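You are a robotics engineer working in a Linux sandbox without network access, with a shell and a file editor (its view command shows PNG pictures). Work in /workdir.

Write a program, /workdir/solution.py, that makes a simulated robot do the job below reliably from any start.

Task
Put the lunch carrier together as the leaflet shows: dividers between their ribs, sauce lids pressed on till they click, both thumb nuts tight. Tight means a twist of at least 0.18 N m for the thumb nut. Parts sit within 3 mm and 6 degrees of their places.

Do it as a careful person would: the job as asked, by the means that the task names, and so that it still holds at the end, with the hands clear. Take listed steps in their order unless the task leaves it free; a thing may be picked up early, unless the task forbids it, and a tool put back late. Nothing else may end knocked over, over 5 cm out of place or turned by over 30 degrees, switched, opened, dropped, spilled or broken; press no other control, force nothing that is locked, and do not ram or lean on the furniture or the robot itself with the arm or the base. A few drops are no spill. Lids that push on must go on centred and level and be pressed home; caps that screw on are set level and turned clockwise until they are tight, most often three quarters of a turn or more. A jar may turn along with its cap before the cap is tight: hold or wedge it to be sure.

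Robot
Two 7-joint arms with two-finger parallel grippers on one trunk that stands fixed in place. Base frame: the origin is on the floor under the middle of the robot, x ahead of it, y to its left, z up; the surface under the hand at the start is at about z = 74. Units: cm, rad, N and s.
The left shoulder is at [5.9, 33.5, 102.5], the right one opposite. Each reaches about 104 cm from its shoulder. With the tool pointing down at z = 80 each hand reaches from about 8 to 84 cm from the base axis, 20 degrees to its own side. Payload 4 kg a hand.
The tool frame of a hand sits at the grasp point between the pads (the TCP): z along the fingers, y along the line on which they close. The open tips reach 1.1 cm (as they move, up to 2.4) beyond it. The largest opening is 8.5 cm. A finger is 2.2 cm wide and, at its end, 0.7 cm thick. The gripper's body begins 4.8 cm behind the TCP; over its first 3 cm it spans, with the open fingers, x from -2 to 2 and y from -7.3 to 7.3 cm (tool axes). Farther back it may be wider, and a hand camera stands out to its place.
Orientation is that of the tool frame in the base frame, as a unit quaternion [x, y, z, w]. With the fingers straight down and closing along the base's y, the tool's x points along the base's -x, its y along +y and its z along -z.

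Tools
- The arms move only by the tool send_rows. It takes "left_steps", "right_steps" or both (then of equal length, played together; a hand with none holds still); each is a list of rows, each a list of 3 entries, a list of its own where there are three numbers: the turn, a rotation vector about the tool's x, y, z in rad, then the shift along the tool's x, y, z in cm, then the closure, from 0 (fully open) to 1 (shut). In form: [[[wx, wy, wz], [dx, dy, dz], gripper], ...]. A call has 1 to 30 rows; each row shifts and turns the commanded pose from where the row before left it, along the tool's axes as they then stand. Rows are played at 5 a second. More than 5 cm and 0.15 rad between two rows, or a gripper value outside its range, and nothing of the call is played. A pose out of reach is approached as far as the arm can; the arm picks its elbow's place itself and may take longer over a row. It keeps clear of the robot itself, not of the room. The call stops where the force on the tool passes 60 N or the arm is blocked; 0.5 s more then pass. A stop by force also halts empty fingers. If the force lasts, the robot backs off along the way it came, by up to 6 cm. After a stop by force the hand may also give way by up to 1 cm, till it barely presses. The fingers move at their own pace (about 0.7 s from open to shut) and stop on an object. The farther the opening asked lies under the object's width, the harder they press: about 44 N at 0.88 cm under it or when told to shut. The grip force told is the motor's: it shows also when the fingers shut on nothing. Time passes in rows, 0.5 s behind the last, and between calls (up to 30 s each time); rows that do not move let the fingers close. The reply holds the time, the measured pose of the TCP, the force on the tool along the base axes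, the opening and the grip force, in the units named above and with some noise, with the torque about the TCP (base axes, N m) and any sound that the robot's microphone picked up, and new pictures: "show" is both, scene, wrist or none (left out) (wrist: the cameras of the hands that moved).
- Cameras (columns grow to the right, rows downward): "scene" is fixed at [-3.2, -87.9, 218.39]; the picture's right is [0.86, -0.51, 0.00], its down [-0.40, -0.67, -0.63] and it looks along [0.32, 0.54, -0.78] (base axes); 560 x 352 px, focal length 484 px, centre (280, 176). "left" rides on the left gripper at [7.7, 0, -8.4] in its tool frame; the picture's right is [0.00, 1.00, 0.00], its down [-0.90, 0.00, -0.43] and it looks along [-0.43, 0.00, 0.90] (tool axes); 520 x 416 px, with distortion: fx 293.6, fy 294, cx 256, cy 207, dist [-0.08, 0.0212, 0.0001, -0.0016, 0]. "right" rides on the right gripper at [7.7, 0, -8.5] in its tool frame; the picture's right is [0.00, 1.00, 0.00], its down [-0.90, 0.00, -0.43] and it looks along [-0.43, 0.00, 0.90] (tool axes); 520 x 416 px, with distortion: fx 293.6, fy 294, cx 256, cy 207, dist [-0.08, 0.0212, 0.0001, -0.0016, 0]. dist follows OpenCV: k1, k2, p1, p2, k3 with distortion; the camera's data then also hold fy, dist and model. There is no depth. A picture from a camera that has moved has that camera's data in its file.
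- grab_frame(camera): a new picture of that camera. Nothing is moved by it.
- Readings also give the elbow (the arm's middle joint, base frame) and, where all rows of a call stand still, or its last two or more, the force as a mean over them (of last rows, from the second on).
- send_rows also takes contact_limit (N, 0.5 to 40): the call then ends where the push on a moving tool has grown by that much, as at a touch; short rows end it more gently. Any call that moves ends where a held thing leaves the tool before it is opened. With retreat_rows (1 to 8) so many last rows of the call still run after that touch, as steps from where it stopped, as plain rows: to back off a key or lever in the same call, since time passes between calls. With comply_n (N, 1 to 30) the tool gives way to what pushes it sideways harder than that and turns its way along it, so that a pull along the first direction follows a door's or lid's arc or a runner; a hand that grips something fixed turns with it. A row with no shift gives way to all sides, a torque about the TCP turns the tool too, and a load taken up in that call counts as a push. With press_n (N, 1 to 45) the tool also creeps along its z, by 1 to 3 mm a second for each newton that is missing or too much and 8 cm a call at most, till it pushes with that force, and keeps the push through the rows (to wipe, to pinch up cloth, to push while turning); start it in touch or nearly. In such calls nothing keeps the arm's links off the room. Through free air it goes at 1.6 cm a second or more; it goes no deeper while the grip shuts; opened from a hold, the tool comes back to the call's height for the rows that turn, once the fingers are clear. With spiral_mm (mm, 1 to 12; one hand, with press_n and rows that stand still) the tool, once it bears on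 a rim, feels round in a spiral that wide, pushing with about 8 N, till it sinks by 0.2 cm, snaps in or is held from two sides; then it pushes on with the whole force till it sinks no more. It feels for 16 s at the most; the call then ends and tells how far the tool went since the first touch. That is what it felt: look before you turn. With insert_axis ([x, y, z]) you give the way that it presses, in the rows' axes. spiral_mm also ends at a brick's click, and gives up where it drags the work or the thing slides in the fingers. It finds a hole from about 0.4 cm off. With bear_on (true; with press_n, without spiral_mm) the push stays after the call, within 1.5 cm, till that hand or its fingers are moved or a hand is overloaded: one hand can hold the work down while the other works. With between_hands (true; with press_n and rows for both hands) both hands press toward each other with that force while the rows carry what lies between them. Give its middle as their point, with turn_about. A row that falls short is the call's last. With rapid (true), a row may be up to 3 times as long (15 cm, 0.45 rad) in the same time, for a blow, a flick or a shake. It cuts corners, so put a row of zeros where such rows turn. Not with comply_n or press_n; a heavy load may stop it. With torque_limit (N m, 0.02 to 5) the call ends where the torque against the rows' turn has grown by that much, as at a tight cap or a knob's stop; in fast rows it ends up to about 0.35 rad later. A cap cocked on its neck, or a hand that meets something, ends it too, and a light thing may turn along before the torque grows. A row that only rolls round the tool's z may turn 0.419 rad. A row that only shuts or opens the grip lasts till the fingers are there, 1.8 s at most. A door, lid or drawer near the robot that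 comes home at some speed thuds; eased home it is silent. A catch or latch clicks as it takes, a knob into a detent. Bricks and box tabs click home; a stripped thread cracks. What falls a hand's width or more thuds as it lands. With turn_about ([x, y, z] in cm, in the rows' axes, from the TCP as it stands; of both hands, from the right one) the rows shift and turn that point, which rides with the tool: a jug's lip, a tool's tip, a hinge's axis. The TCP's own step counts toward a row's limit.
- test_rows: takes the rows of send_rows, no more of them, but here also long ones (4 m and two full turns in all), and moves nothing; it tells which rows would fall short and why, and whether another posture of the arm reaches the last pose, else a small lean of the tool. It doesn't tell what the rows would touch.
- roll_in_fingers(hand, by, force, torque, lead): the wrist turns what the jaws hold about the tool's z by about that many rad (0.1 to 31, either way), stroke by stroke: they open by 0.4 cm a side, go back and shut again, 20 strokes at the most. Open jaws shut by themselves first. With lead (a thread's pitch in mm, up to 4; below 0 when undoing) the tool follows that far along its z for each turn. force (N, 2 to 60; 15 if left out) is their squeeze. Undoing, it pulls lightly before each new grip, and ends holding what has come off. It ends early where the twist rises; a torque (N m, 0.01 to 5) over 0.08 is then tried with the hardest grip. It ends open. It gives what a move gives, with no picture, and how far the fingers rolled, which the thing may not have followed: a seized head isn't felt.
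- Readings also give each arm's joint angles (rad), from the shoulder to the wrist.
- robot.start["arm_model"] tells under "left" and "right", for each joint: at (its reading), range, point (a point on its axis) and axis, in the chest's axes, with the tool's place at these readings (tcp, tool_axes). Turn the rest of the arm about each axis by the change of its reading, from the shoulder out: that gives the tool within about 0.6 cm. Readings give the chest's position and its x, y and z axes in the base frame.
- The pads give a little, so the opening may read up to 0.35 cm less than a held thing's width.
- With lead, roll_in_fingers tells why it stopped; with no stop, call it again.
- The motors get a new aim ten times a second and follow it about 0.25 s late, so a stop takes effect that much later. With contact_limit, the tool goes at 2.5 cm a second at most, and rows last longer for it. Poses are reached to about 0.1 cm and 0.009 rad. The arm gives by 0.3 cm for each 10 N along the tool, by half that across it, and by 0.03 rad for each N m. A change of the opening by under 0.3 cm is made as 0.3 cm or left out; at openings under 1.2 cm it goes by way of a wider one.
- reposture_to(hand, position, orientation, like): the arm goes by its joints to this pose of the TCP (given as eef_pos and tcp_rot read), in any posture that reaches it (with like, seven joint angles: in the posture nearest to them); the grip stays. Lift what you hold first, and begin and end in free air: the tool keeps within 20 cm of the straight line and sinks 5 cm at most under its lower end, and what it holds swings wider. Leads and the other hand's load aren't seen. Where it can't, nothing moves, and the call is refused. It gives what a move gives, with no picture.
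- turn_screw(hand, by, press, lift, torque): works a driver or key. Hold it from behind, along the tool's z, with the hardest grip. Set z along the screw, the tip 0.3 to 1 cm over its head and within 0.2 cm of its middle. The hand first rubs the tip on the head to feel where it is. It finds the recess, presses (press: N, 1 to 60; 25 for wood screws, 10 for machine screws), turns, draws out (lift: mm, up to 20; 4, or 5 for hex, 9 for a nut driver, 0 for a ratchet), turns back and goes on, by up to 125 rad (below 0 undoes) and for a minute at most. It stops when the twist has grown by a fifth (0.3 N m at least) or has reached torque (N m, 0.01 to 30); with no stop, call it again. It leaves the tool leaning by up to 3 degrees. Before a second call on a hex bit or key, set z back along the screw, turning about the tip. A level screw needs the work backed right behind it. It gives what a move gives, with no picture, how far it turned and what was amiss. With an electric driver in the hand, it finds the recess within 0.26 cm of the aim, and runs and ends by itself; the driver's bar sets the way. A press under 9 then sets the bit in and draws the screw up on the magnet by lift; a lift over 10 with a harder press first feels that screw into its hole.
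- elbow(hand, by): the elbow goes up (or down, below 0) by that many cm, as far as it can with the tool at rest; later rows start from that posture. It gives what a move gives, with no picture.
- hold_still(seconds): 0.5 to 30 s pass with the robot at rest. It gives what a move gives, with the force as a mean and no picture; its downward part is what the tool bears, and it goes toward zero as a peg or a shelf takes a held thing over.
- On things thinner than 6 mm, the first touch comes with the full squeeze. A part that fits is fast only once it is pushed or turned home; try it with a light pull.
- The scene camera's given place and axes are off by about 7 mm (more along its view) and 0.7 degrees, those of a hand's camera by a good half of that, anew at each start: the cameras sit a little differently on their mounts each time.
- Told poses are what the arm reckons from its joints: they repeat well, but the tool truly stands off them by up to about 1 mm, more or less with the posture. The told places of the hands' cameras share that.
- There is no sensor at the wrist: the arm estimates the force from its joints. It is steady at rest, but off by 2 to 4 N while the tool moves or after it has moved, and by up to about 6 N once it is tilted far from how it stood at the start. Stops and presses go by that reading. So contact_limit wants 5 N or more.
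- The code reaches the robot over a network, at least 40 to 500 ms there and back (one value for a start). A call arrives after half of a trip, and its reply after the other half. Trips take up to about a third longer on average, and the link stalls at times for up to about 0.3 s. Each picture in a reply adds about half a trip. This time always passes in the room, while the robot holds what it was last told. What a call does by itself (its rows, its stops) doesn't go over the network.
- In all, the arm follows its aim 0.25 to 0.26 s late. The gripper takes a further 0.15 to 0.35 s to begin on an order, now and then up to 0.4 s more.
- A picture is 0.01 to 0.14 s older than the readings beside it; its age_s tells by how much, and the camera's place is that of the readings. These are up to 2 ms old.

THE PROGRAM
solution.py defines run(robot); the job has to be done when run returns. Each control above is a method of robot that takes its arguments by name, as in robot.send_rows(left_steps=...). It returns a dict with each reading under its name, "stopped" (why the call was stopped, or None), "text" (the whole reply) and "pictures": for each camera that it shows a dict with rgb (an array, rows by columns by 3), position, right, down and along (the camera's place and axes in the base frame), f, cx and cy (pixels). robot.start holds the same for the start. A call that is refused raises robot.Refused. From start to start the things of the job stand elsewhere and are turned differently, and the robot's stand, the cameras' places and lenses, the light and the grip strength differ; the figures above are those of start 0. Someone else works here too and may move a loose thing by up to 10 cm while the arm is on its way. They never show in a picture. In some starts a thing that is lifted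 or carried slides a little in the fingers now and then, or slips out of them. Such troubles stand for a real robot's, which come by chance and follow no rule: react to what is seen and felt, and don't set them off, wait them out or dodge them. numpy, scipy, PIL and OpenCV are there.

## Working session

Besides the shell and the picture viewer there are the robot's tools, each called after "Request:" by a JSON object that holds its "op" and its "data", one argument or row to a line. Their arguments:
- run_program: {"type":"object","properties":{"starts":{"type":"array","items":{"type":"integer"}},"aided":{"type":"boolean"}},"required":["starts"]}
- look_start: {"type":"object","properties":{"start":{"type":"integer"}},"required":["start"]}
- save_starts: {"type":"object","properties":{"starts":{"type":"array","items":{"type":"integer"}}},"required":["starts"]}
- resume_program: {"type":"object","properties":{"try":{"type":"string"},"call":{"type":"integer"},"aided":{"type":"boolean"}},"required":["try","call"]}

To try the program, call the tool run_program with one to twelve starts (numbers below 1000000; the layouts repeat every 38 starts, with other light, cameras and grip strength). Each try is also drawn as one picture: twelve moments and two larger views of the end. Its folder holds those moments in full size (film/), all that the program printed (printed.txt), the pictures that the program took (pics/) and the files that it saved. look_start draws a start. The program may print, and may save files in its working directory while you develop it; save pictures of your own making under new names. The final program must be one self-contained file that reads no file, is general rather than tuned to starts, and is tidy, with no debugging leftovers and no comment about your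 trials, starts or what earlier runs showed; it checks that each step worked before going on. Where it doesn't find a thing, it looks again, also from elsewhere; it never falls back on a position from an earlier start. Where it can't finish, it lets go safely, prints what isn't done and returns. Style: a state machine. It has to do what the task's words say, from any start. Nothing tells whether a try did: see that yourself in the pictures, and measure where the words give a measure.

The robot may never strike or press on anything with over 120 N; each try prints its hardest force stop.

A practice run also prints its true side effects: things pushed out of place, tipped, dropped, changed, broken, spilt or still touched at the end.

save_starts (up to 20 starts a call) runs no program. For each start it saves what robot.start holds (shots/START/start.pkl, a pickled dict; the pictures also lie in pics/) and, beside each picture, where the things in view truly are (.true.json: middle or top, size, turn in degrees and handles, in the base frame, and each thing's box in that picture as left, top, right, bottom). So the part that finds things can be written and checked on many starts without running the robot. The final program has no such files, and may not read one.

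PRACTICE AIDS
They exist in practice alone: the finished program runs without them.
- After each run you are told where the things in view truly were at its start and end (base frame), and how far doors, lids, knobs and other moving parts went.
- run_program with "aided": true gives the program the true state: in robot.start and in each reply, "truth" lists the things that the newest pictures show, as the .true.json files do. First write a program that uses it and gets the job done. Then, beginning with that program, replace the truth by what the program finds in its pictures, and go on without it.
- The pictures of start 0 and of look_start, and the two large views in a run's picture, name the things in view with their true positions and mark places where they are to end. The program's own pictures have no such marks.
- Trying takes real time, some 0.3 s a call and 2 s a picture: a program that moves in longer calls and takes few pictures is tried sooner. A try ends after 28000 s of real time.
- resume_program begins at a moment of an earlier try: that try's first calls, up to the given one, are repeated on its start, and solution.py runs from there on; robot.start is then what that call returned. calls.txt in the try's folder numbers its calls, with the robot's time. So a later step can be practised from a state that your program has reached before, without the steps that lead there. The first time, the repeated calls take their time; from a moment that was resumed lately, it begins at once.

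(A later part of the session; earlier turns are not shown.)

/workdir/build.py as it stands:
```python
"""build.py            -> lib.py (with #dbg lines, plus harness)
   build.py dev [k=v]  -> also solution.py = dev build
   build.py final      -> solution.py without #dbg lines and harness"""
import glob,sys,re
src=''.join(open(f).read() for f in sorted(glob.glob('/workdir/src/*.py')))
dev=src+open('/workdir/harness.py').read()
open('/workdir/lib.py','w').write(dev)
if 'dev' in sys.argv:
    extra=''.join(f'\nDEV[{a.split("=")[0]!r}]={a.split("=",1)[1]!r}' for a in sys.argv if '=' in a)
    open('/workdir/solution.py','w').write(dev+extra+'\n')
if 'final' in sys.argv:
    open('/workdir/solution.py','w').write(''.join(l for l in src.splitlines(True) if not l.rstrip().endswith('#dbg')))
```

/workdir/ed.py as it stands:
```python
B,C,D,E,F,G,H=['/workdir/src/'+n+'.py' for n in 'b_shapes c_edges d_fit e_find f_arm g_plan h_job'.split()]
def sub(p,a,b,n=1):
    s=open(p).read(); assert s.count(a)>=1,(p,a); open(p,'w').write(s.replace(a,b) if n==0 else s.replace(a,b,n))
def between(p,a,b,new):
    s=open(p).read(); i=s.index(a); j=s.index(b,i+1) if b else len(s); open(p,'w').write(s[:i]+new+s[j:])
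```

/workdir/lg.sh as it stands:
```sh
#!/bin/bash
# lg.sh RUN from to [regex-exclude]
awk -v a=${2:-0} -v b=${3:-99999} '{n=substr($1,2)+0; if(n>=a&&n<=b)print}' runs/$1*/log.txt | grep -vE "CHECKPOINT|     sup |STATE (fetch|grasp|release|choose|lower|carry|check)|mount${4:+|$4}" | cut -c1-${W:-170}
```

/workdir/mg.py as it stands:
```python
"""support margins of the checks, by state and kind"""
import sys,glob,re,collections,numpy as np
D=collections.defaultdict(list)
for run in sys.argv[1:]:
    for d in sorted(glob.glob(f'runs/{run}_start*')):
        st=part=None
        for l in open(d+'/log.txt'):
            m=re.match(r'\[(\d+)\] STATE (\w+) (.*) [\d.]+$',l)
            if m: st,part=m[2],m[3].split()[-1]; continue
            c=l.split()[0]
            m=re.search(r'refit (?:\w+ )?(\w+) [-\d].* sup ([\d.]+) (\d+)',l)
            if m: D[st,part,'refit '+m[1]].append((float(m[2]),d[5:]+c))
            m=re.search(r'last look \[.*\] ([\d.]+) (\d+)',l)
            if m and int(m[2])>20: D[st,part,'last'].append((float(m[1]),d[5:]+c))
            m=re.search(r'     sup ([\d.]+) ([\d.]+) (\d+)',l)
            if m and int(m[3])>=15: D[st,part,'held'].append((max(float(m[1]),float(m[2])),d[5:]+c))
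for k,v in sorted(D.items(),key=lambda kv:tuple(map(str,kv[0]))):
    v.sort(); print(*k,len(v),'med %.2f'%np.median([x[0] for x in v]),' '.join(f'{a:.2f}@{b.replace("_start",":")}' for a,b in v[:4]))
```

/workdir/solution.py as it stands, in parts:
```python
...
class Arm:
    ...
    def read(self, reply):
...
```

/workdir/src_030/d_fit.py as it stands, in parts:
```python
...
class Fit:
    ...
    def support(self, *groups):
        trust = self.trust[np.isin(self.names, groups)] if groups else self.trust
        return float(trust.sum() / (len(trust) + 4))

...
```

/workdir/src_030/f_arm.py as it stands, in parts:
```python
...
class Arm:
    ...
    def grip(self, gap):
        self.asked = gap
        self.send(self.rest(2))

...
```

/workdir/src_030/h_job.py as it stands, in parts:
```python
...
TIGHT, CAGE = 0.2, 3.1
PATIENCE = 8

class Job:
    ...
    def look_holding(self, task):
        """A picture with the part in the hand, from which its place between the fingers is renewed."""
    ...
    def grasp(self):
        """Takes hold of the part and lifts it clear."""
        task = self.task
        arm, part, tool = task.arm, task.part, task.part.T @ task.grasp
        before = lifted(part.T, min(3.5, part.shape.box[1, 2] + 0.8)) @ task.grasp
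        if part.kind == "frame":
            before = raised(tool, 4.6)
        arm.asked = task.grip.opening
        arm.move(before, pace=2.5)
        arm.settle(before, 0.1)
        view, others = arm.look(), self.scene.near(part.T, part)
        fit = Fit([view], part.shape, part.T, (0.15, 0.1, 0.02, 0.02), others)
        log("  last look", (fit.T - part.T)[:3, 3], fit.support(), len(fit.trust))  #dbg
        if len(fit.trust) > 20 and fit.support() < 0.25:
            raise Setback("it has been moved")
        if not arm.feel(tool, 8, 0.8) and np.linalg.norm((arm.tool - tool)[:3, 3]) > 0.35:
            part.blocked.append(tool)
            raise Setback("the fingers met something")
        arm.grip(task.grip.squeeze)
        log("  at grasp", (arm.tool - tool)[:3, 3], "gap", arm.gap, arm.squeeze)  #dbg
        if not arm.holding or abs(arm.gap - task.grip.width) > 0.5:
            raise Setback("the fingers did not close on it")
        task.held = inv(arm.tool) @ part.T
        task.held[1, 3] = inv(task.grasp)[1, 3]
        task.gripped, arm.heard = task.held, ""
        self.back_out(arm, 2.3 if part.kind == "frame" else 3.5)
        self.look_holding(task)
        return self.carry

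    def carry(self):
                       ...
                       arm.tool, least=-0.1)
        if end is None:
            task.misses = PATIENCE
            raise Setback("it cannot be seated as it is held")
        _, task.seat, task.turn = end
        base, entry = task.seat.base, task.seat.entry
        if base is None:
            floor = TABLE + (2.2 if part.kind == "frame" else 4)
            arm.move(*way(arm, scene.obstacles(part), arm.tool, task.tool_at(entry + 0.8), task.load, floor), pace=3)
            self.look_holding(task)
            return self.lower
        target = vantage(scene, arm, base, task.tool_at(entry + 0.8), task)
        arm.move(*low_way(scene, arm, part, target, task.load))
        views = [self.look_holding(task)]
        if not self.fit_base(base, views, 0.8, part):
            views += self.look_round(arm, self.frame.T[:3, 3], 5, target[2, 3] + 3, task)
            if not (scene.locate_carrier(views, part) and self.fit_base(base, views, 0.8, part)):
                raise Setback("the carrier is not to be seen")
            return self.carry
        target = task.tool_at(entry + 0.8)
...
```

```bash
cd /workdir; cat src/f_arm.py
```

```text
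# ---------------------------------------------------------------- the hand's bulk

DOWN = np.diag([-1.0, 1.0, -1.0])
FULL_GAP = 8.5


def tool_pose(position, yaw, lean=0.0):
    """A tool pointing down, its camera toward the robot at yaw 0.  A lean raises the camera."""
    return pose(position, rot(UP * yaw) @ DOWN @ rot(Y * lean))


def hand_boxes(gap):
    """Lower and upper corners of boxes in the tool frame that enclose one half (y > 0) of the hand."""
    tip, half = tip_reach(gap), gap / 2
    spans = np.array([
        (-1.1, 1.1, half, half + 0.7, tip - 3.75, tip),
        (-0.8, 0.8, half, half + 1.35, tip - 3.75, tip - 0.6),
        (-1.4, 1.4, half, half + 2.5, tip - 5.4, tip - 3.4),
        (-2.0, 2.0, half, half + 3.2, -4.8, tip - 4.9),
        (-2.0, 2.0, -1.0, max(6.4, half + 3.1), -9.0, -4.6),
        (-3.2, 3.2, -1.0, 4.3, -10.0, -7.4),
        (6.3, 9.6, -1.0, 1.2, -11.7, -8.55),
        (5.8, 6.6, -1.0, 0.5, -13.0, -10.4),
        (4.8, 5.8, -1.0, 0.5, -13.0, -10.7),
        (3.4, 4.8, -1.0, 0.5, -13.0, -11.15),
        (-5.35, -3.4, -1.0, 1.6, -12.1, -8.3),
        (3.5, 6.9, -1.0, 4.5, -16.5, -14.15)])
    return spans[:, 0::2], spans[:, 1::2]


def box_distance(points, low, high):
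    beyond = np.maximum(low - points, points - high)
    return np.linalg.norm(np.maximum(beyond, 0), axis=-1) + np.minimum(beyond.max(-1), 0)


def box_corners(low, high):
    """The corners of the hand's boxes on both of its sides, as an array of corners by boxes."""
    corners = np.array([np.where(pick, high, low) for pick in np.ndindex(2, 2, 2)])
    return np.vstack([corners, corners * (1, -1, 1)])


class Obstacles:
    """The parts as clouds of small balls, the table, and the leaflet that leans behind them."""

    def __init__(self, items, back):
        self.balls = np.vstack([apply(T, shape.balls) for shape, T in items] + [np.zeros((0, 3))])
        self.radii = np.hstack([shape.radii for shape, _ in items] + [np.zeros(0)])
        self.back = back

    def with_hand(self, tools, gap):
        """Adds the other hand in each of these poses."""
        corners = box_corners(*hand_boxes(gap)).reshape(-1, 3)
        points = np.vstack([corners, np.outer(np.arange(-35, -10, 2.5), UP)])
        radii = np.where(np.arange(len(points)) < len(corners), 0.3, 4.7)
        self.balls = np.vstack([self.balls, *(apply(tool, points) for tool in tools)])
        self.radii = np.hstack([self.radii, *(radii for _ in tools)])
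        return self

    def clearance(self, tool, gap, load=None):
        """The least distance of the hand, and of a (shape, pose in the hand) load, from anything."""
        low, high = hand_boxes(gap)
        x, _, z = apply(tool, box_corners(low, high)).T
        over_table = z.min(1) - TABLE - np.where(np.arange(len(z)) < 2, -1.0, BOARD)
        least = min((self.back + 0.35 * (z - TABLE) - x).min(), over_table.min())
        near = np.linalg.norm(self.balls[:, :2] - tool[:2, 3], axis=1) < 22
        if near.any():
            local, radii = apply(inv(tool), self.balls[near]), self.radii[near]
            folded = np.column_stack([local[:, 0], np.abs(local[:, 1]), local[:, 2]])
            radial = np.linalg.norm(local[:, :2], axis=1)
            distance = box_distance(folded[:, None], low, high).min(1)
            for radius, z in ((3.6, -10.0), (4.7, -14.2)):
                distance = np.minimum(distance, np.maximum(radial - radius, local[:, 2] - z))
            if load:
                distance = np.minimum(distance, box_distance(apply(inv(load[1]), local), *load[0].box))
            least = min(least, (distance - radii).min())
        return float(least)


# ---------------------------------------------------------------- moving an arm

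class Setback(Exception):
    """A step did not go as it should."""


class Arm:
    """One arm: its latest readings, where it can go, and straight moves made of rows."""
    STRETCH, WRIST = 73.0, 31.0

    def __init__(self, robot, name):
        self.robot, self.name, self.side = robot, name, 1 if name == "left" else -1
        chest = pose(robot.start["chest position"], np.transpose(robot.start["chest axes"]))
        self.shoulder = apply(chest, (5.9, 33.5 * self.side, 0.0))
        self.camera = Camera(robot.start["pictures"][name])
        self.parking = tool_pose((40, 46 * self.side, 106), self.side * 60 * DEG)
        self.asked, self.heard = FULL_GAP, ""
        self.read(robot.start)

    def read(self, reply):
        self.reply, self.stopped = reply, reply.get("stopped")
        turn = Rotation.from_quat(reply[self.name + "_tcp_rot"]).as_matrix()
        self.tool = pose(reply[self.name + "_eef_pos"], turn)
        self.gap = max(0.0, reply[self.name + "_finger_gap"])
        self.squeeze = reply[self.name + "_grasp_force"]
        self.force = np.array(reply[self.name + "_wrist_force"])
        self.torque = np.array(reply[self.name + "_ft_torque"])
        self.heard += str(reply.get("heard") or "")

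    def span(self, T):
        """From the shoulder to the wrist."""
        return T[:3, 3] - self.WRIST * T[:3, 2] - self.shoulder

    def azimuth(self, T):
        span = self.span(T)
        return math.atan2(span[1], span[0])

    def attitude(self, T):
        """The tool's swing away from straight down, and its yaw as the last joint counts it."""
        axis = np.cross(-UP, T[:3, 2])
        swing = unit(axis) * math.atan2(np.linalg.norm(axis), -T[2, 2])
        middle = self.azimuth(T) + self.side * 165 * DEG
        return swing, middle + wrap(yaw_of(rot(-swing) @ T[:3, :3] @ DOWN) - middle)

    def reaches(self, T, spare=0.0):
        span, wound = self.span(T), self.side * (self.attitude(T)[1] - self.azimuth(T))
        length = np.linalg.norm(span)
        if not (30 < length < self.STRETCH - spare and 8 * DEG < wound < 320 * DEG):
            return False
        bend = math.acos((length ** 2 + 31.4 ** 2 - 42.1 ** 2) / (2 * 31.4 * length))
        rise = math.asin(span[2] / length) - 0.8 * bend
        forearm = heading(self.azimuth(T)) * math.cos(rise) + UP * math.sin(rise)
        return forearm @ T[:3, 2] > math.cos(112 * DEG)

    def drawn_in(self, T):
        """T, brought toward the shoulder at the same height if it lies too far out."""
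        span = self.span(T)
        excess = np.linalg.norm(span[:2]) - math.sqrt(max((self.STRETCH - 0.3) ** 2 - span[2] ** 2, 400))
        return moved(T, -heading(self.azimuth(T)) * max(excess, 0.0))

    def between(self, A, B, shares):
        """Poses on the way from A to B that keep the last joint inside its range."""
        (swing_a, yaw_a), (swing_b, yaw_b) = self.attitude(A), self.attitude(B)
        return [pose(A[:3, 3] + s * (B - A)[:3, 3],
                     rot(swing_a + s * (swing_b - swing_a)) @ rot(UP * (yaw_a + s * (yaw_b - yaw_a))) @ DOWN)
                for s in shares]

    def effort(self, A, B, shift, turn):
        """How many steps of the given size lead from A to B."""
        (swing_a, yaw_a), (swing_b, yaw_b) = self.attitude(A), self.attitude(B)
        angle = math.hypot(np.linalg.norm(swing_b - swing_a), yaw_b - yaw_a)
        return max(np.linalg.norm((B - A)[:3, 3]) / shift, angle / turn)

    def rows(self, targets, pace):
        """Rows from the present pose through the targets, easing in and out of each."""
        rows, start = [], self.tool
        for target in targets:
            effort = self.effort(start, target, pace, 0.125)
            steps = np.ones(max(1, math.ceil(effort)))
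            if effort * pace > 3:
                steps = np.hstack([0.25, 0.6, steps[1:], 0.6, 0.25])
            poses = [start] + self.between(start, target, np.cumsum(steps) / steps.sum())
            for A, B in zip(poses, poses[1:]):
                step = inv(A) @ B
                rows.append([rotvec(step).tolist(), step[:3, 3].tolist(), self.closure])
            start = target
        return rows

    def rest(self, count=1):
        return [[[0.0] * 3, [0.0] * 3, self.closure]] * count

    def roll(self, angle, step):
        """Rows that turn the tool about its own axis."""
        count = max(1, math.ceil(abs(angle) / step))
        return [[[0.0, 0.0, angle / count], [0.0] * 3, self.closure]] * count

    def regrip(self, opening, angle, advance=0.0):
        """Rows that open the fingers, turn and advance the tool along its own axis and shut them again."""
        self.asked = opening
        rows = self.rest() + self.roll(angle, 0.33) + [[[0.0] * 3, [0.0, 0.0, advance], self.closure]]
        self.asked = 0.0
        return rows + self.rest()

    def send(self, rows, show=None, **options):
        """Plays the rows.  True if nothing stopped them."""
        for first in range(0, len(rows), 30):
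            if show and first + 30 >= len(rows):
                options["show"] = show
            self.read(self.robot.send_rows(**{self.name + "_steps": rows[first:first + 30]}, **options))
            if "left the tool" in (self.stopped or ""):
                raise Setback("it slipped out of the fingers")
            if self.stopped:
                break
        return not self.stopped

    def is_at(self, T):
        return np.linalg.norm((self.tool - T)[:3, 3]) < 0.8 and np.linalg.norm(rotvec(inv(self.tool) @ T)) < 0.06

    def move(self, *targets, pace=4.5):
        """A move through free air."""
        for _ in range(2):
            if not self.send(self.rows(targets, pace)):
                raise Setback(f"the {self.name} hand met something on its way")
            if self.is_at(targets[-1]):
                return
            log("  short", (self.tool - targets[-1])[:3, 3], self.reply["text"][:300])  #dbg
            targets = targets[-1:]
            if np.linalg.norm((self.tool - targets[0])[:3, 3]) > 3:
                break
        raise Setback(f"the {self.name} arm fell short")

    def feel(self, target, limit=7, pace=0.5):
        """A slow move that ends at a touch.  True if it got through."""
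        for _ in range(4):
            before = self.tool
            if self.send(self.rows([target], pace), contact_limit=limit):
                return True
            if np.linalg.norm((self.tool - before)[:3, 3]) < 0.2:
                break
        return False

    def settle(self, target, tolerance=0.04):
        """Goes to the target and corrects what friction in the joints leaves over.  False at a touch."""
        for _ in range(5):
            error = (self.tool - target)[:3, 3]
            if math.hypot(*error[:2]) < tolerance and abs(error[2]) < 0.15 \
                    and np.linalg.norm(rotvec(inv(self.tool) @ target)) < 0.006:
                break
            if not self.feel(moved(target, 0.25 * error * (np.linalg.norm(error) < 0.3)), 10):
                return False
        return True

    def unwind(self, T):
        """Goes to T in the plain posture: elbow up, and the last joint as `attitude` counts it."""
        wound = self.side * (self.attitude(T)[1] - self.azimuth(T))
        like = [-self.side * self.azimuth(T) - 0.1, 0.3, -0.4, 1.6, 0.1, 1.3, math.pi - wound]
        try:
            self.read(self.robot.reposture_to(hand=self.name, position=T[:3, 3].tolist(), like=like,
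                                              orientation=Rotation.from_matrix(T[:3, :3]).as_quat().tolist()))
        except self.robot.Refused as refusal:  #dbg
            log("REFUSED", refusal)  #dbg
        except self.robot.Refused:
            pass
        self.move(T)

    @property
    def closure(self):
        return float(np.clip(1 - self.asked / FULL_GAP, 0, 1))

    def grip(self, gap):
        self.asked = gap
        self.send(self.rest(2))

    def pinch(self):
        """Shuts the fingers on something that is fixed, and gives way to where they draw the hand."""
        before = self.tool
        self.grip(0.0)
        drawn = (inv(before) @ self.tool)[1, 3]
        if abs(drawn) > 0.1:
            self.send([[[0.0] * 3, [0.0, drawn, 0.0], self.closure]] + self.rest())
        log("  pinch", drawn, self.force, self.gap)  #dbg

    @property
    def holding(self):
        return self.gap > self.asked + 0.13 and self.squeeze > 4

    def look(self):
        """A picture from where the hand stands."""
        self.send(self.rest(), show="wrist")
        view = view_of(self.camera, self.reply["pictures"][self.name], self.tool[:3, 3], self.gap)
        self.tool = view.tool
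        record(self, view)  #dbg
        return view
```

```bash
cd /workdir; cat src/e_find.py
```

```text
# ---------------------------------------------------------------- finding parts

class Stack:
    """The edges of several views, carried onto level planes in a box of space and averaged there.

    An edge that truly lies in one of the planes lands on the same spot from all views.
    """
    CELL, LAYER = 0.25, 0.4

    def __init__(self, views, low, high):
        self.low = np.array(low, float)
        size = np.ceil(np.subtract(high, low)[:2]).astype(int)
        heights = np.arange(low[2], high[2] + self.LAYER, self.LAYER)
        x, y = np.meshgrid(*(start + 0.375 + np.arange(count) for start, count in zip(low, size)), indexing="ij")
        self.field = np.zeros((len(heights), *(4 * size), 2), np.float32)
        for layer, z in zip(self.field, heights):
            points, count = np.stack([x, y, 0 * x + z], -1), 0.5
            for view in views:
                seen = view.shows(points.reshape(-1, 3)).reshape(x.shape)
                if seen.any():
                    pixel = view.project(points)
                    flow = [unit(view.project(points + 0.01 * axis) - pixel) for axis in (X, Y)]
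                    seen, pixel, along_x, along_y = (cv2.resize(a.astype(np.float32), None, fx=4, fy=4)
                                                     for a in (seen, pixel, *flow))
                    layer += self.carried(sample(view.field(1.5), pixel), along_x, along_y) * seen[..., None]
                    count = count + seen[..., None]
            layer /= count

    @staticmethod
    def carried(field, along_x, along_y):
        """Doubled edge normals of the picture as doubled normals in the plane."""
        power, angle = cv2.cartToPolar(field[..., 0], field[..., 1])
        cos, sin = np.cos(angle / 2), np.sin(angle / 2)
        x, y = (along[..., 0] * cos + along[..., 1] * sin for along in (along_x, along_y))
        return np.stack([x * x - y * y, 2 * x * y], -1) * (np.minimum(power, 1) / (x * x + y * y + 1e-6))[..., None]

    def peaks(self, shape, turns, floors, count):
        """The likeliest poses of a shape that has one of the turns and rests on one of the floors."""
        margin, (layers, rows, columns, _) = 40, self.field.shape
        padded = np.pad(np.moveaxis(self.field, 3, 0), ((0, 0), (0, 0), (margin, margin), (margin, margin)))
        best, choice, poses = np.full((rows, columns), -1, np.float32), np.zeros((rows, columns), int), []
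        for turn in turns:
            point, _, visible = outline(shape, turn.T @ UP * 200)
            point, tangent = point @ turn.T, shape.tangent @ turn.T
            usable = np.flatnonzero(visible & (np.abs(tangent[:, 2]) < 0.75) & (np.linalg.norm(point, axis=1) < 9.5))
            usable = usable[::len(usable) // 70 + 1]
            normals = -doubled(unit(tangent[usable, :2])).astype(np.float32)
            for floor in floors:
                T = pose(UP * (floor - shape.lowest(turn)), turn)
                cells = np.rint((point[usable] + UP * (T[2, 3] - self.low[2])) / (self.CELL, self.CELL, self.LAYER))
                score = np.zeros((rows, columns), np.float32)
                for (i, j, k), (a, b) in zip(cells.astype(int) + (margin, margin, 0), normals):
                    window = padded[:, min(max(k, 0), layers - 1), i:i + rows, j:j + columns]
                    score += a * window[0] + b * window[1]
                score /= len(usable) + 4
                choice[score > best] = len(poses)
                best = np.maximum(best, score)
                poses.append(T)
        tops = np.argwhere(best == cv2.dilate(best, np.ones((11, 11), np.uint8)))
        tops = sorted(tops, key=lambda cell: -best[tuple(cell)])[:count]
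        self.scores = [best[tuple(cell)] for cell in tops]  #dbg
        return [moved(poses[choice[tuple(cell)]], (*(self.low[:2] + cell * self.CELL), 0)) for cell in tops]


def colour_of(views, shape, T, others=()):
    """The Lab colour of the skin where the views meet it most squarely, clear of reflections."""
    points, outward = apply(T, shape.skin), unit(shape.skin - shape.box.mean(0)) @ T[:3, :3].T
    colours, facing = [np.array([[50.0, 0.0, 0.0]])], [[-1.0]]
    for view in views:
        seen = view.shows(points, [(shape, T), *others])
        colours.append(sample(view.lab, view.project(points)[None])[0][seen])
        facing.append((unit(view.place[:3, 3] - points) * outward).sum(1)[seen])
    facing = np.hstack(facing)
    return np.median(np.vstack(colours)[facing >= np.percentile(facing, 70)], axis=0)


def hue(colour):
    return math.atan2(colour[2], colour[1]) / DEG


def colour_suits(kind, colour):
    chroma = math.hypot(*colour[1:])
    if kind == "divider":
        return chroma > 20 and 94 < hue(colour) < 160
    if kind in ("cup", "cap"):
        return chroma > 30 and 30 < hue(colour) < 98
    return kind != "nut" or (colour[0] < 40 and chroma < 14)


def polish(views, shape, T, others):
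    """A fit from a rough pose."""
    near = [view for view in views if view.shows(apply(T, shape.skin)).any()]
    starts = [moved(T, turn=UP * angle * DEG) for angle in (-3, 0, 3)]
    T = search(near, shape, starts, grid((0.4, 0.4, 0.6), 0.2), 1.5, others)
    widths = (4, 3, 2, 1.5, 1.2)
    fit = Fit(near, shape, T, (1, 1, 0.15, 0.1), others, widths=widths)
    if tilt_of(T) < 3 * DEG < tilt_of(fit.T):
        flat = Fit(near, shape, T, (1, 1, 0.005, 0.1), others, widths=widths)
        return flat if flat.support() > fit.support() - 0.03 else fit
    return fit


ROUND = ("lid", "cup", "cap", "nut")


def spins(kind, step):
    """The turns about its own axis that a part of this kind can be told apart by."""
    return [np.eye(3)] if kind in ROUND else [rot(UP * angle * DEG) for angle in np.arange(0, 180, step)]


def leanings(most):
    """Turns that lean a part to any side, by up to so many degrees."""
    leans = [(lean * DEG, math.ceil(1 + 24 * math.sin(lean * DEG))) for lean in range(0, most + 1, 15)]
    return [rot(heading(2 * math.pi * k / count) * lean) for lean, count in leans for k in range(count)]


def stances(kind):
    """The ways a part may stand.  A cup with its foot on a board's edge leans far."""
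    return leanings(15) if kind == "cup" else spins(kind, 4)


def attitudes(kind):
    """All the ways a fallen part may lie."""
    if kind in ("divider", "bar"):
        return [spin @ rot(Y * pitch * DEG) @ rot(X * roll * DEG) for spin in spins(kind, 5)
                for pitch in (-20, -8, 0, 8, 20) for roll in (-90, -65, -35, 0, 35, 65, 90)]
    return leanings(180)


# ---------------------------------------------------------------- what is known of the table

STOCK = dict(frame=1, pot=3, lid=3, bar=1, divider=2, cup=2, cap=2, nut=2)
LARGE = ("frame", "pot", "lid")
TABLE, BOARD = 74.0, 0.8
SUSPICION = (-0.8, -0.5, 0.8, 0.9), (0.3, 0.12, 0.12, 0.0)
AREA = np.array([(36.0, -52.0, TABLE), (92.0, 78.0, TABLE + 7)])


class Part:
    def __init__(self, kind, T, tint=None):
        self.kind, self.shape, self.T, self.tint = kind, SHAPES[kind], T, tint
        self.colour, self.built, self.lost, self.fallen, self.pressed = None, False, False, False, False
        self.blocked = []  # poses of the tool at which the fingers could not get round it

    @property
    def middle(self):
        return apply(self.T, self.shape.box.mean(0))

    def __str__(self):
        return f"{self.colour} {self.kind}" if self.colour else self.kind


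class Scene:
    """The parts with their poses, and where the table is flat."""

    def __init__(self):
        self.parts, self.rough, self.hull, self.back = [], None, None, AREA[1, 0]

    def of(self, kind):
        return [part for part in self.parts if part.kind == kind]

    def near(self, T, *without):
        return [(p.shape, p.T) for p in self.parts if p not in without and not p.lost and apart(p.T, T) < 22]

    def obstacles(self, *without):
        return Obstacles([(p.shape, p.T) for p in self.parts if p not in without], self.back)

    def candidates(self, views, poses, kind, count, *without):
        """New parts of this kind at the first of the rough poses that suit it, each with its support."""
        found, known = [], [p for p in self.parts if p not in without and not p.lost]
        for T in poses:
            part, others = Part(kind, T), self.near(T, *without)
            if len(found) < count and not any(self.same_place(part, other) for other in known) \
                    and colour_suits(kind, colour_of(views, part.shape, T, others)):
                if kind == "pot" and tilt_of(T) > 0:
                    starts = [T @ pose(matrix=spin) for spin in spins(kind, 4)]
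                    T = search(views, part.shape, starts, grid((0.3, 0.3, 0.3), 0.3), 2.0, others, ["ear"])
                fit = polish(views, part.shape, T, others)
                found.append((fit.support(), Part(kind, fit.T, colour_of(views, part.shape, fit.T, others))))
        log("    candidates", kind, [f"{s:.2f} {desc(p.T)}" for s, p in sorted(found, key=lambda e: -e[0])[:4]])  #dbg
        return [(support, part) for support, part in found if colour_suits(kind, part.tint)
                and not any(self.same_place(part, other) for other in known)]

    def standing(self, views, stack, kind, count, *without):
        """The candidates on the table and on the boards.  The leaflet at the back has pictures of small parts."""
        found = []
        for floor in (TABLE, TABLE + BOARD):
            poses = stack.peaks(SHAPES[kind], stances(kind), [floor], 40)
            poses = [T for T in poses if kind in LARGE or T[0, 3] < self.back + 4]
            found += self.candidates(views, poses, kind, count, *without)
        return sorted(found, key=lambda entry: -entry[0])

    @staticmethod
    def same_place(part, other):
        if other.kind in ("pot", "frame") and part.kind in ("divider", "cup", "cap", "nut"):
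            return False
        offset = part.middle - other.middle
        return math.hypot(*offset[:2]) < 1.6 and abs(offset[2]) < (1.2 if other.built else 3)

    def take_stock(self, views, kinds, least):
        """Finds the parts of these kinds anew, all over the table."""
        self.parts, stack = [], Stack(views, *AREA)
        for kind in kinds:
            for support, part in self.standing(views, stack, kind, STOCK[kind] + 2):
                if support > least and len(self.of(kind)) < STOCK[kind] \
                        and not any(self.same_place(part, other) for other in self.parts):
                    self.parts.append(part)
            self.back = max((apply(part.T, part.shape.balls)[:, 0].max() for part in self.parts), default=0) + 2
        power = np.linalg.norm(stack.field[:3], axis=3).max(0)
        self.rough = (power > 0.38).astype(np.uint8)

    def missing(self):
        return [kind for kind, count in STOCK.items() if len(self.of(kind)) < count]

    def settle_stock(self):
        """Names the parts by their colours, and takes the ground among them for the work."""
        *pale, red = sorted(self.of("pot"), key=lambda part: part.tint[1])
        blue, white = sorted(pale, key=lambda part: part.tint[0] + part.tint[2])
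        blue.colour, white.colour, red.colour = "blue", "white", "red"
        for kind in ("cup", "cap"):
            orange, yellow = sorted(self.of(kind), key=lambda part: hue(part.tint))
            orange.colour, yellow.colour = "orange", "yellow"
        self.hull = cv2.convexHull(np.float32([part.T[:2, 3] for part in self.parts]))
        for part in self.parts:
            if part.kind in ROUND or part.kind == "frame":
                own = cv2.convexHull(self.cells(apply(part.T, part.shape.balls))[::-1].T.astype(np.int32))
                cv2.fillConvexPoly(self.rough, own, 0)
                cv2.polylines(self.rough, [own], True, 0, round(2.0 / Stack.CELL))
        _, labels, stats, _ = cv2.connectedComponentsWithStats(self.rough)
        self.rough[np.hypot(stats[:, 2], stats[:, 3])[labels] * Stack.CELL < 7] = 0

    @staticmethod
    def cells(points):
        return np.rint((points - AREA[0])[..., :2] / Stack.CELL).astype(int).T

    def flat_spots(self, shape, yaws):
        """Poses at which the shape would stand on flat ground, each with its room from any step."""
        room = cv2.distanceTransform(1 - self.rough, cv2.DIST_L2, 5) * Stack.CELL
        foot = shape.balls[shape.balls[:, 2] < 1.7]
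        for x, y in itertools.product(*(np.arange(low + 9, high - 9) for low, high in AREA.T[:2])):
            centre = room[tuple(self.cells(np.array([x, y, 0])))]
            if centre > shape.box[1, 1] and cv2.pointPolygonTest(self.hull, (x, y), True) > -1:
                for T in (level(x, y, TABLE, yaw) for yaw in yaws):
                    if room[tuple(self.cells(apply(T, foot)))].min() > 0.5:
                        yield T, centre

    def refit(self, part, views, reach, spread, *without):
        """Fits a part near where it is thought to be, and moves it there if the pictures bear that out."""
        others = self.near(part.T, part, *without)
        angles = [0] if part.kind in ROUND else np.arange(-3, 3.1, 1.5) * reach * DEG
        starts = [moved(part.T, turn=UP * angle) for angle in angles]
        T = search(views, part.shape, starts, grid((reach, reach, 0), reach / 8), 1.5, others)
        fit = Fit(views, part.shape, T, spread, others, prior=part.T)
        log("  refit", part, desc(fit.T), "moved", (fit.T - part.T)[:3, 3], "sup", fit.support(), len(fit.trust), fit.doubt[:3])  #dbg
        show(views, part.shape, fit.T, others)  #dbg
        if fit.support() > SEEN:
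            part.T, part.lost = fit.T, False
        return fit

    def carry_along(self, before, after, *without):
        """Moves all that is built as one of its parts has moved on the table."""
        change = level(*after[:2, 3], 0, yaw_of(after)) @ inv(level(*before[:2, 3], 0, yaw_of(before)))
        for part in self.parts:
            if part.built and part not in without:
                part.T = change @ part.T

    def review(self, views, *without):
        """Notes which of the loose parts in view are no longer at their places, and looks for them."""
        gone = []
        for part in self.parts:
            if not (part.built or part in without):
                others = self.near(part.T, part, *without)
                skin = apply(part.T, part.shape.skin)
                clear = [view for view in views if view.shows(skin, others).mean() > 0.85]
                if clear and Fit(clear, part.shape, part.T, (0.3, 0.3, 0.03, 0.03), others).support() < SEEN:
                    gone.append(part)
        for part in gone:
            log("  gone", part, desc(part.T))  #dbg
            part.lost = True
        for part in gone:
            self.locate(part, views, 14, False)

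    def locate(self, part, views, reach, fallen):
        """Searches for a loose part round where it last was.  True if it is found."""
        low, high = part.T[:3, 3] - reach - 6, part.T[:3, 3] + reach + 6
        stack = Stack(views, (*low[:2], TABLE), (*high[:2], TABLE + (26 if fallen else 7)))
        found = self.standing(views, stack, part.kind, 3, part)
        if fallen:
            tiers = [p for p in self.parts if p.built and p.kind in ("pot", "lid")]
            top = max(tiers, key=lambda p: p.T[2, 3], default=None)
            floors = {TABLE, TABLE + BOARD, *(top.T[2, 3] + np.array([POT_FLOOR, top.shape.box[1, 2]]) if top else ())}
            poses = stack.peaks(part.shape, attitudes(part.kind), sorted(floors), 12)
            found += self.candidates(views, poses, part.kind, 5, part)
        # A part that lies on its side or upside down has to be borne out better than one that stands.
        for support, new in sorted(found, key=lambda entry: np.interp(entry[1].T[2, 2], *SUSPICION) - entry[0]):
            alike = min(self.of(part.kind), key=lambda p: np.linalg.norm((p.tint - new.tint) * (0.3, 1, 1)))
            if support > FOUND and (alike is part or not part.colour):
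                part.T, part.lost = new.T, False
                log("  located", part, desc(part.T), support)  #dbg
                show(views, part.shape, part.T, self.near(part.T, part))  #dbg
                return True
        return False

    def locate_carrier(self, views, *without):
        """Searches for the carrier by its topmost large part, then for its rods.  True if it is found."""
        frame = self.of("frame")[0]
        top = max((p for p in self.parts if p.built and p.shape.box[1, 0] > 5), key=lambda p: p.T[2, 3])
        stack = Stack(views, top.T[:3, 3] - (20, 20, 0), top.T[:3, 3] + (20, 20, 6))
        fits = [polish(views, top.shape, T, []) for T in stack.peaks(top.shape, spins(top.kind, 4), [top.T[2, 3]], 3)]
        fits = [fit for fit in fits if fit.support() > CLEAR and abs(fit.T[2, 3] - top.T[2, 3]) < 0.4]
        if not fits:
            return False
        found = max(fits, key=Fit.support).T
        turn = 0.0 if top.kind in ROUND else wrap(yaw_of(found) - yaw_of(top.T), math.pi)
        self.carry_along(top.T, level(*found[:3, 3], yaw_of(top.T) + turn))
        if top.kind != "bar":
            starts = [moved(frame.T, turn=UP * angle * DEG) for angle in np.arange(-90, 90, 1.5)]
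            others = [(p.shape, p.T) for p in self.parts if p.built and p is not frame]
            self.carry_along(frame.T, search(views, frame.shape, starts, grid((0.2, 0.2, 0), 0.1), 1.5, others))
        log("  carrier", desc(frame.T))  #dbg
        return True
```

```bash
cd /workdir; export OMP_NUM_THREADS=1; cat > e2.py <<'E'
from ed import *
sub(H,"""task.load, floor), pace=3)
            self.look_holding(task)
            return self.lower""","""task.load, floor), pace=3)
            if not task.misses:  # a part that cannot be made out in the fingers is felt down all the same
                self.look_holding(task)
            return self.lower""")
sub(H,"""len(fit.trust) > 20 and fit.support() < 0.25:""","""len(fit.trust) > 20 and fit.support() < (0.12 if self.setbacks else 0.25):""")
sub(H,"""        if not arm.holding or abs(arm.gap - task.grip.width) > 0.5:
""","""        if not arm.holding or abs(arm.gap - task.grip.width) > 0.5:
            part.blocked.append(tool)
""")
sub(H,"PATIENCE = 8","PATIENCE = 12")
E
python e2.py; grep -n "misses" src/*.py; grep -n "PATIENCE" src/*.py; W=200 ./lg.sh 030_start175 110 160 "candidates"
```

```text
src/g_plan.py:113:        self.gripped, self.held, self.seat, self.turn, self.misses = None, None, None, None, 0
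src/h_job.py:380:            task.misses = PATIENCE
src/h_job.py:387:            if not task.misses:  # a part that cannot be made out in the fingers is felt down all the same
src/h_job.py:621:            task.misses += 1
src/h_job.py:624:            if part is not self.frame and task.misses > (3 if task.seats[0].base else 1):
src/h_job.py:626:                task.seats, task.seat, task.misses = spares or task.seats, None, 0
src/h_job.py:14:PATIENCE = 12
src/h_job.py:36:                state = None if state == self.give_up else self.recover if self.setbacks < PATIENCE else self.give_up
src/h_job.py:275:        if self.attempts > 3 * PATIENCE:
src/h_job.py:380:            task.misses = PATIENCE
[110]   last look [0.03 0.   0.01] 0.66 64
[112]   at grasp [-0.   -0.01 -0.  ] gap 0.27 34.9
[114]      ends [-0.93 -0.85] True
[114]   held divider [0. 0. 0.] [0. 0. 0.] 0.27
[115]    STOP send_rows stopped in row 10 (right hand): the held thing left the tool; the commanded pose is now the measured one
[115] SETBACK it slipped out of the fingers
[115] STATE recover divider 270.8
[117] STATE search divider 274.2
[123]   located divider 56.64,-15.64,76.59 yaw 121.8 tilt 91.4 0.83
[123] ==  divider right 5.61 -4.20,2.11,1.70 yaw 180.0 tilt 90.0 to 59.53,-13.85,76.51 yaw -58.2 tilt 88.6
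[125]   refit divider 59.52,-13.85,76.44 yaw -58.2 tilt 88.4 moved [-0.01 -0.01 -0.06] sup 0.58 79 [0.04 0.06 0.15]
[127]   refit divider 59.52,-13.87,76.47 yaw -58.2 tilt 88.1 moved [ 0.   -0.02  0.02] sup 0.68 127 [0.02 0.02 0.07]
[127]   refit divider 59.77,-14.10,76.62 yaw -59.4 tilt 0.0 moved [ 0.25 -0.23  0.15] sup 0.12 151 [0.07 0.12 0.11]
[130]   last look [-0.01  0.01 -0.  ] 0.79 48
[132]   at grasp [ 0.03 -0.01  0.  ] gap 3.4 39.2
[134]   held divider [ 0.01  0.   -0.01] [0.35 0.06 0.1 ] 3.4
[134] STATE hand_over divider 313.2
[137]   held divider [-0.03 -0.    0.01] [-0.02 -0.01  0.09] 3.4
[140]   taken 0.32 [-1.7  0.8  1.9] 3.4
[144]      ends [-0.38 -1.59] True
[144]   held divider [0. 0. 0.] [0. 0. 0.] 0.27
[144]   refit blue pot 53.99,2.95,74.45 yaw 134.4 tilt 0.0 moved [-0.03 -0.03 -0.04] sup 0.7 184 [0.03 0.03 0.07]
[147]      ends [11.3  -1.99] False
[147]   held divider [0. 0. 0.] [0. 0. 0.] 0.27
[147]   refit blue pot 54.01,2.95,74.47 yaw 134.5 tilt 0.1 moved [0.01 0.01 0.02] sup 0.64 297 [0.02 0.02 0.04]
[151]   settled [0.07 0.09 1.91] [ 0.01 -0.03 -0.03] [ 1.2 -1.2 -0.4]
[153]   seated [-0.06  0.01  0.03] [1.2 0.6 1. ]
[160]   refit divider 54.05,2.63,74.91 yaw 134.7 tilt 1.5 moved [ 0.05 -0.33  0.15] sup 0.62 127 [0.06 0.05 0.08]
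[160]   rel [-0.    0.15  0.15] tilt 1.48 yaw 0.2
[160] ==  lid right 3.82 0.00,0.00,2.96 yaw -75.0 tilt 0.0 to 54.01,2.95,78.63 yaw 134.5 tilt 0.0
```

```bash
cd /workdir; export OMP_NUM_THREADS=1; python build.py dev && python -c "import ast;ast.parse(open('solution.py').read())" && cp -r src src_031
```

```text
(no output)
```

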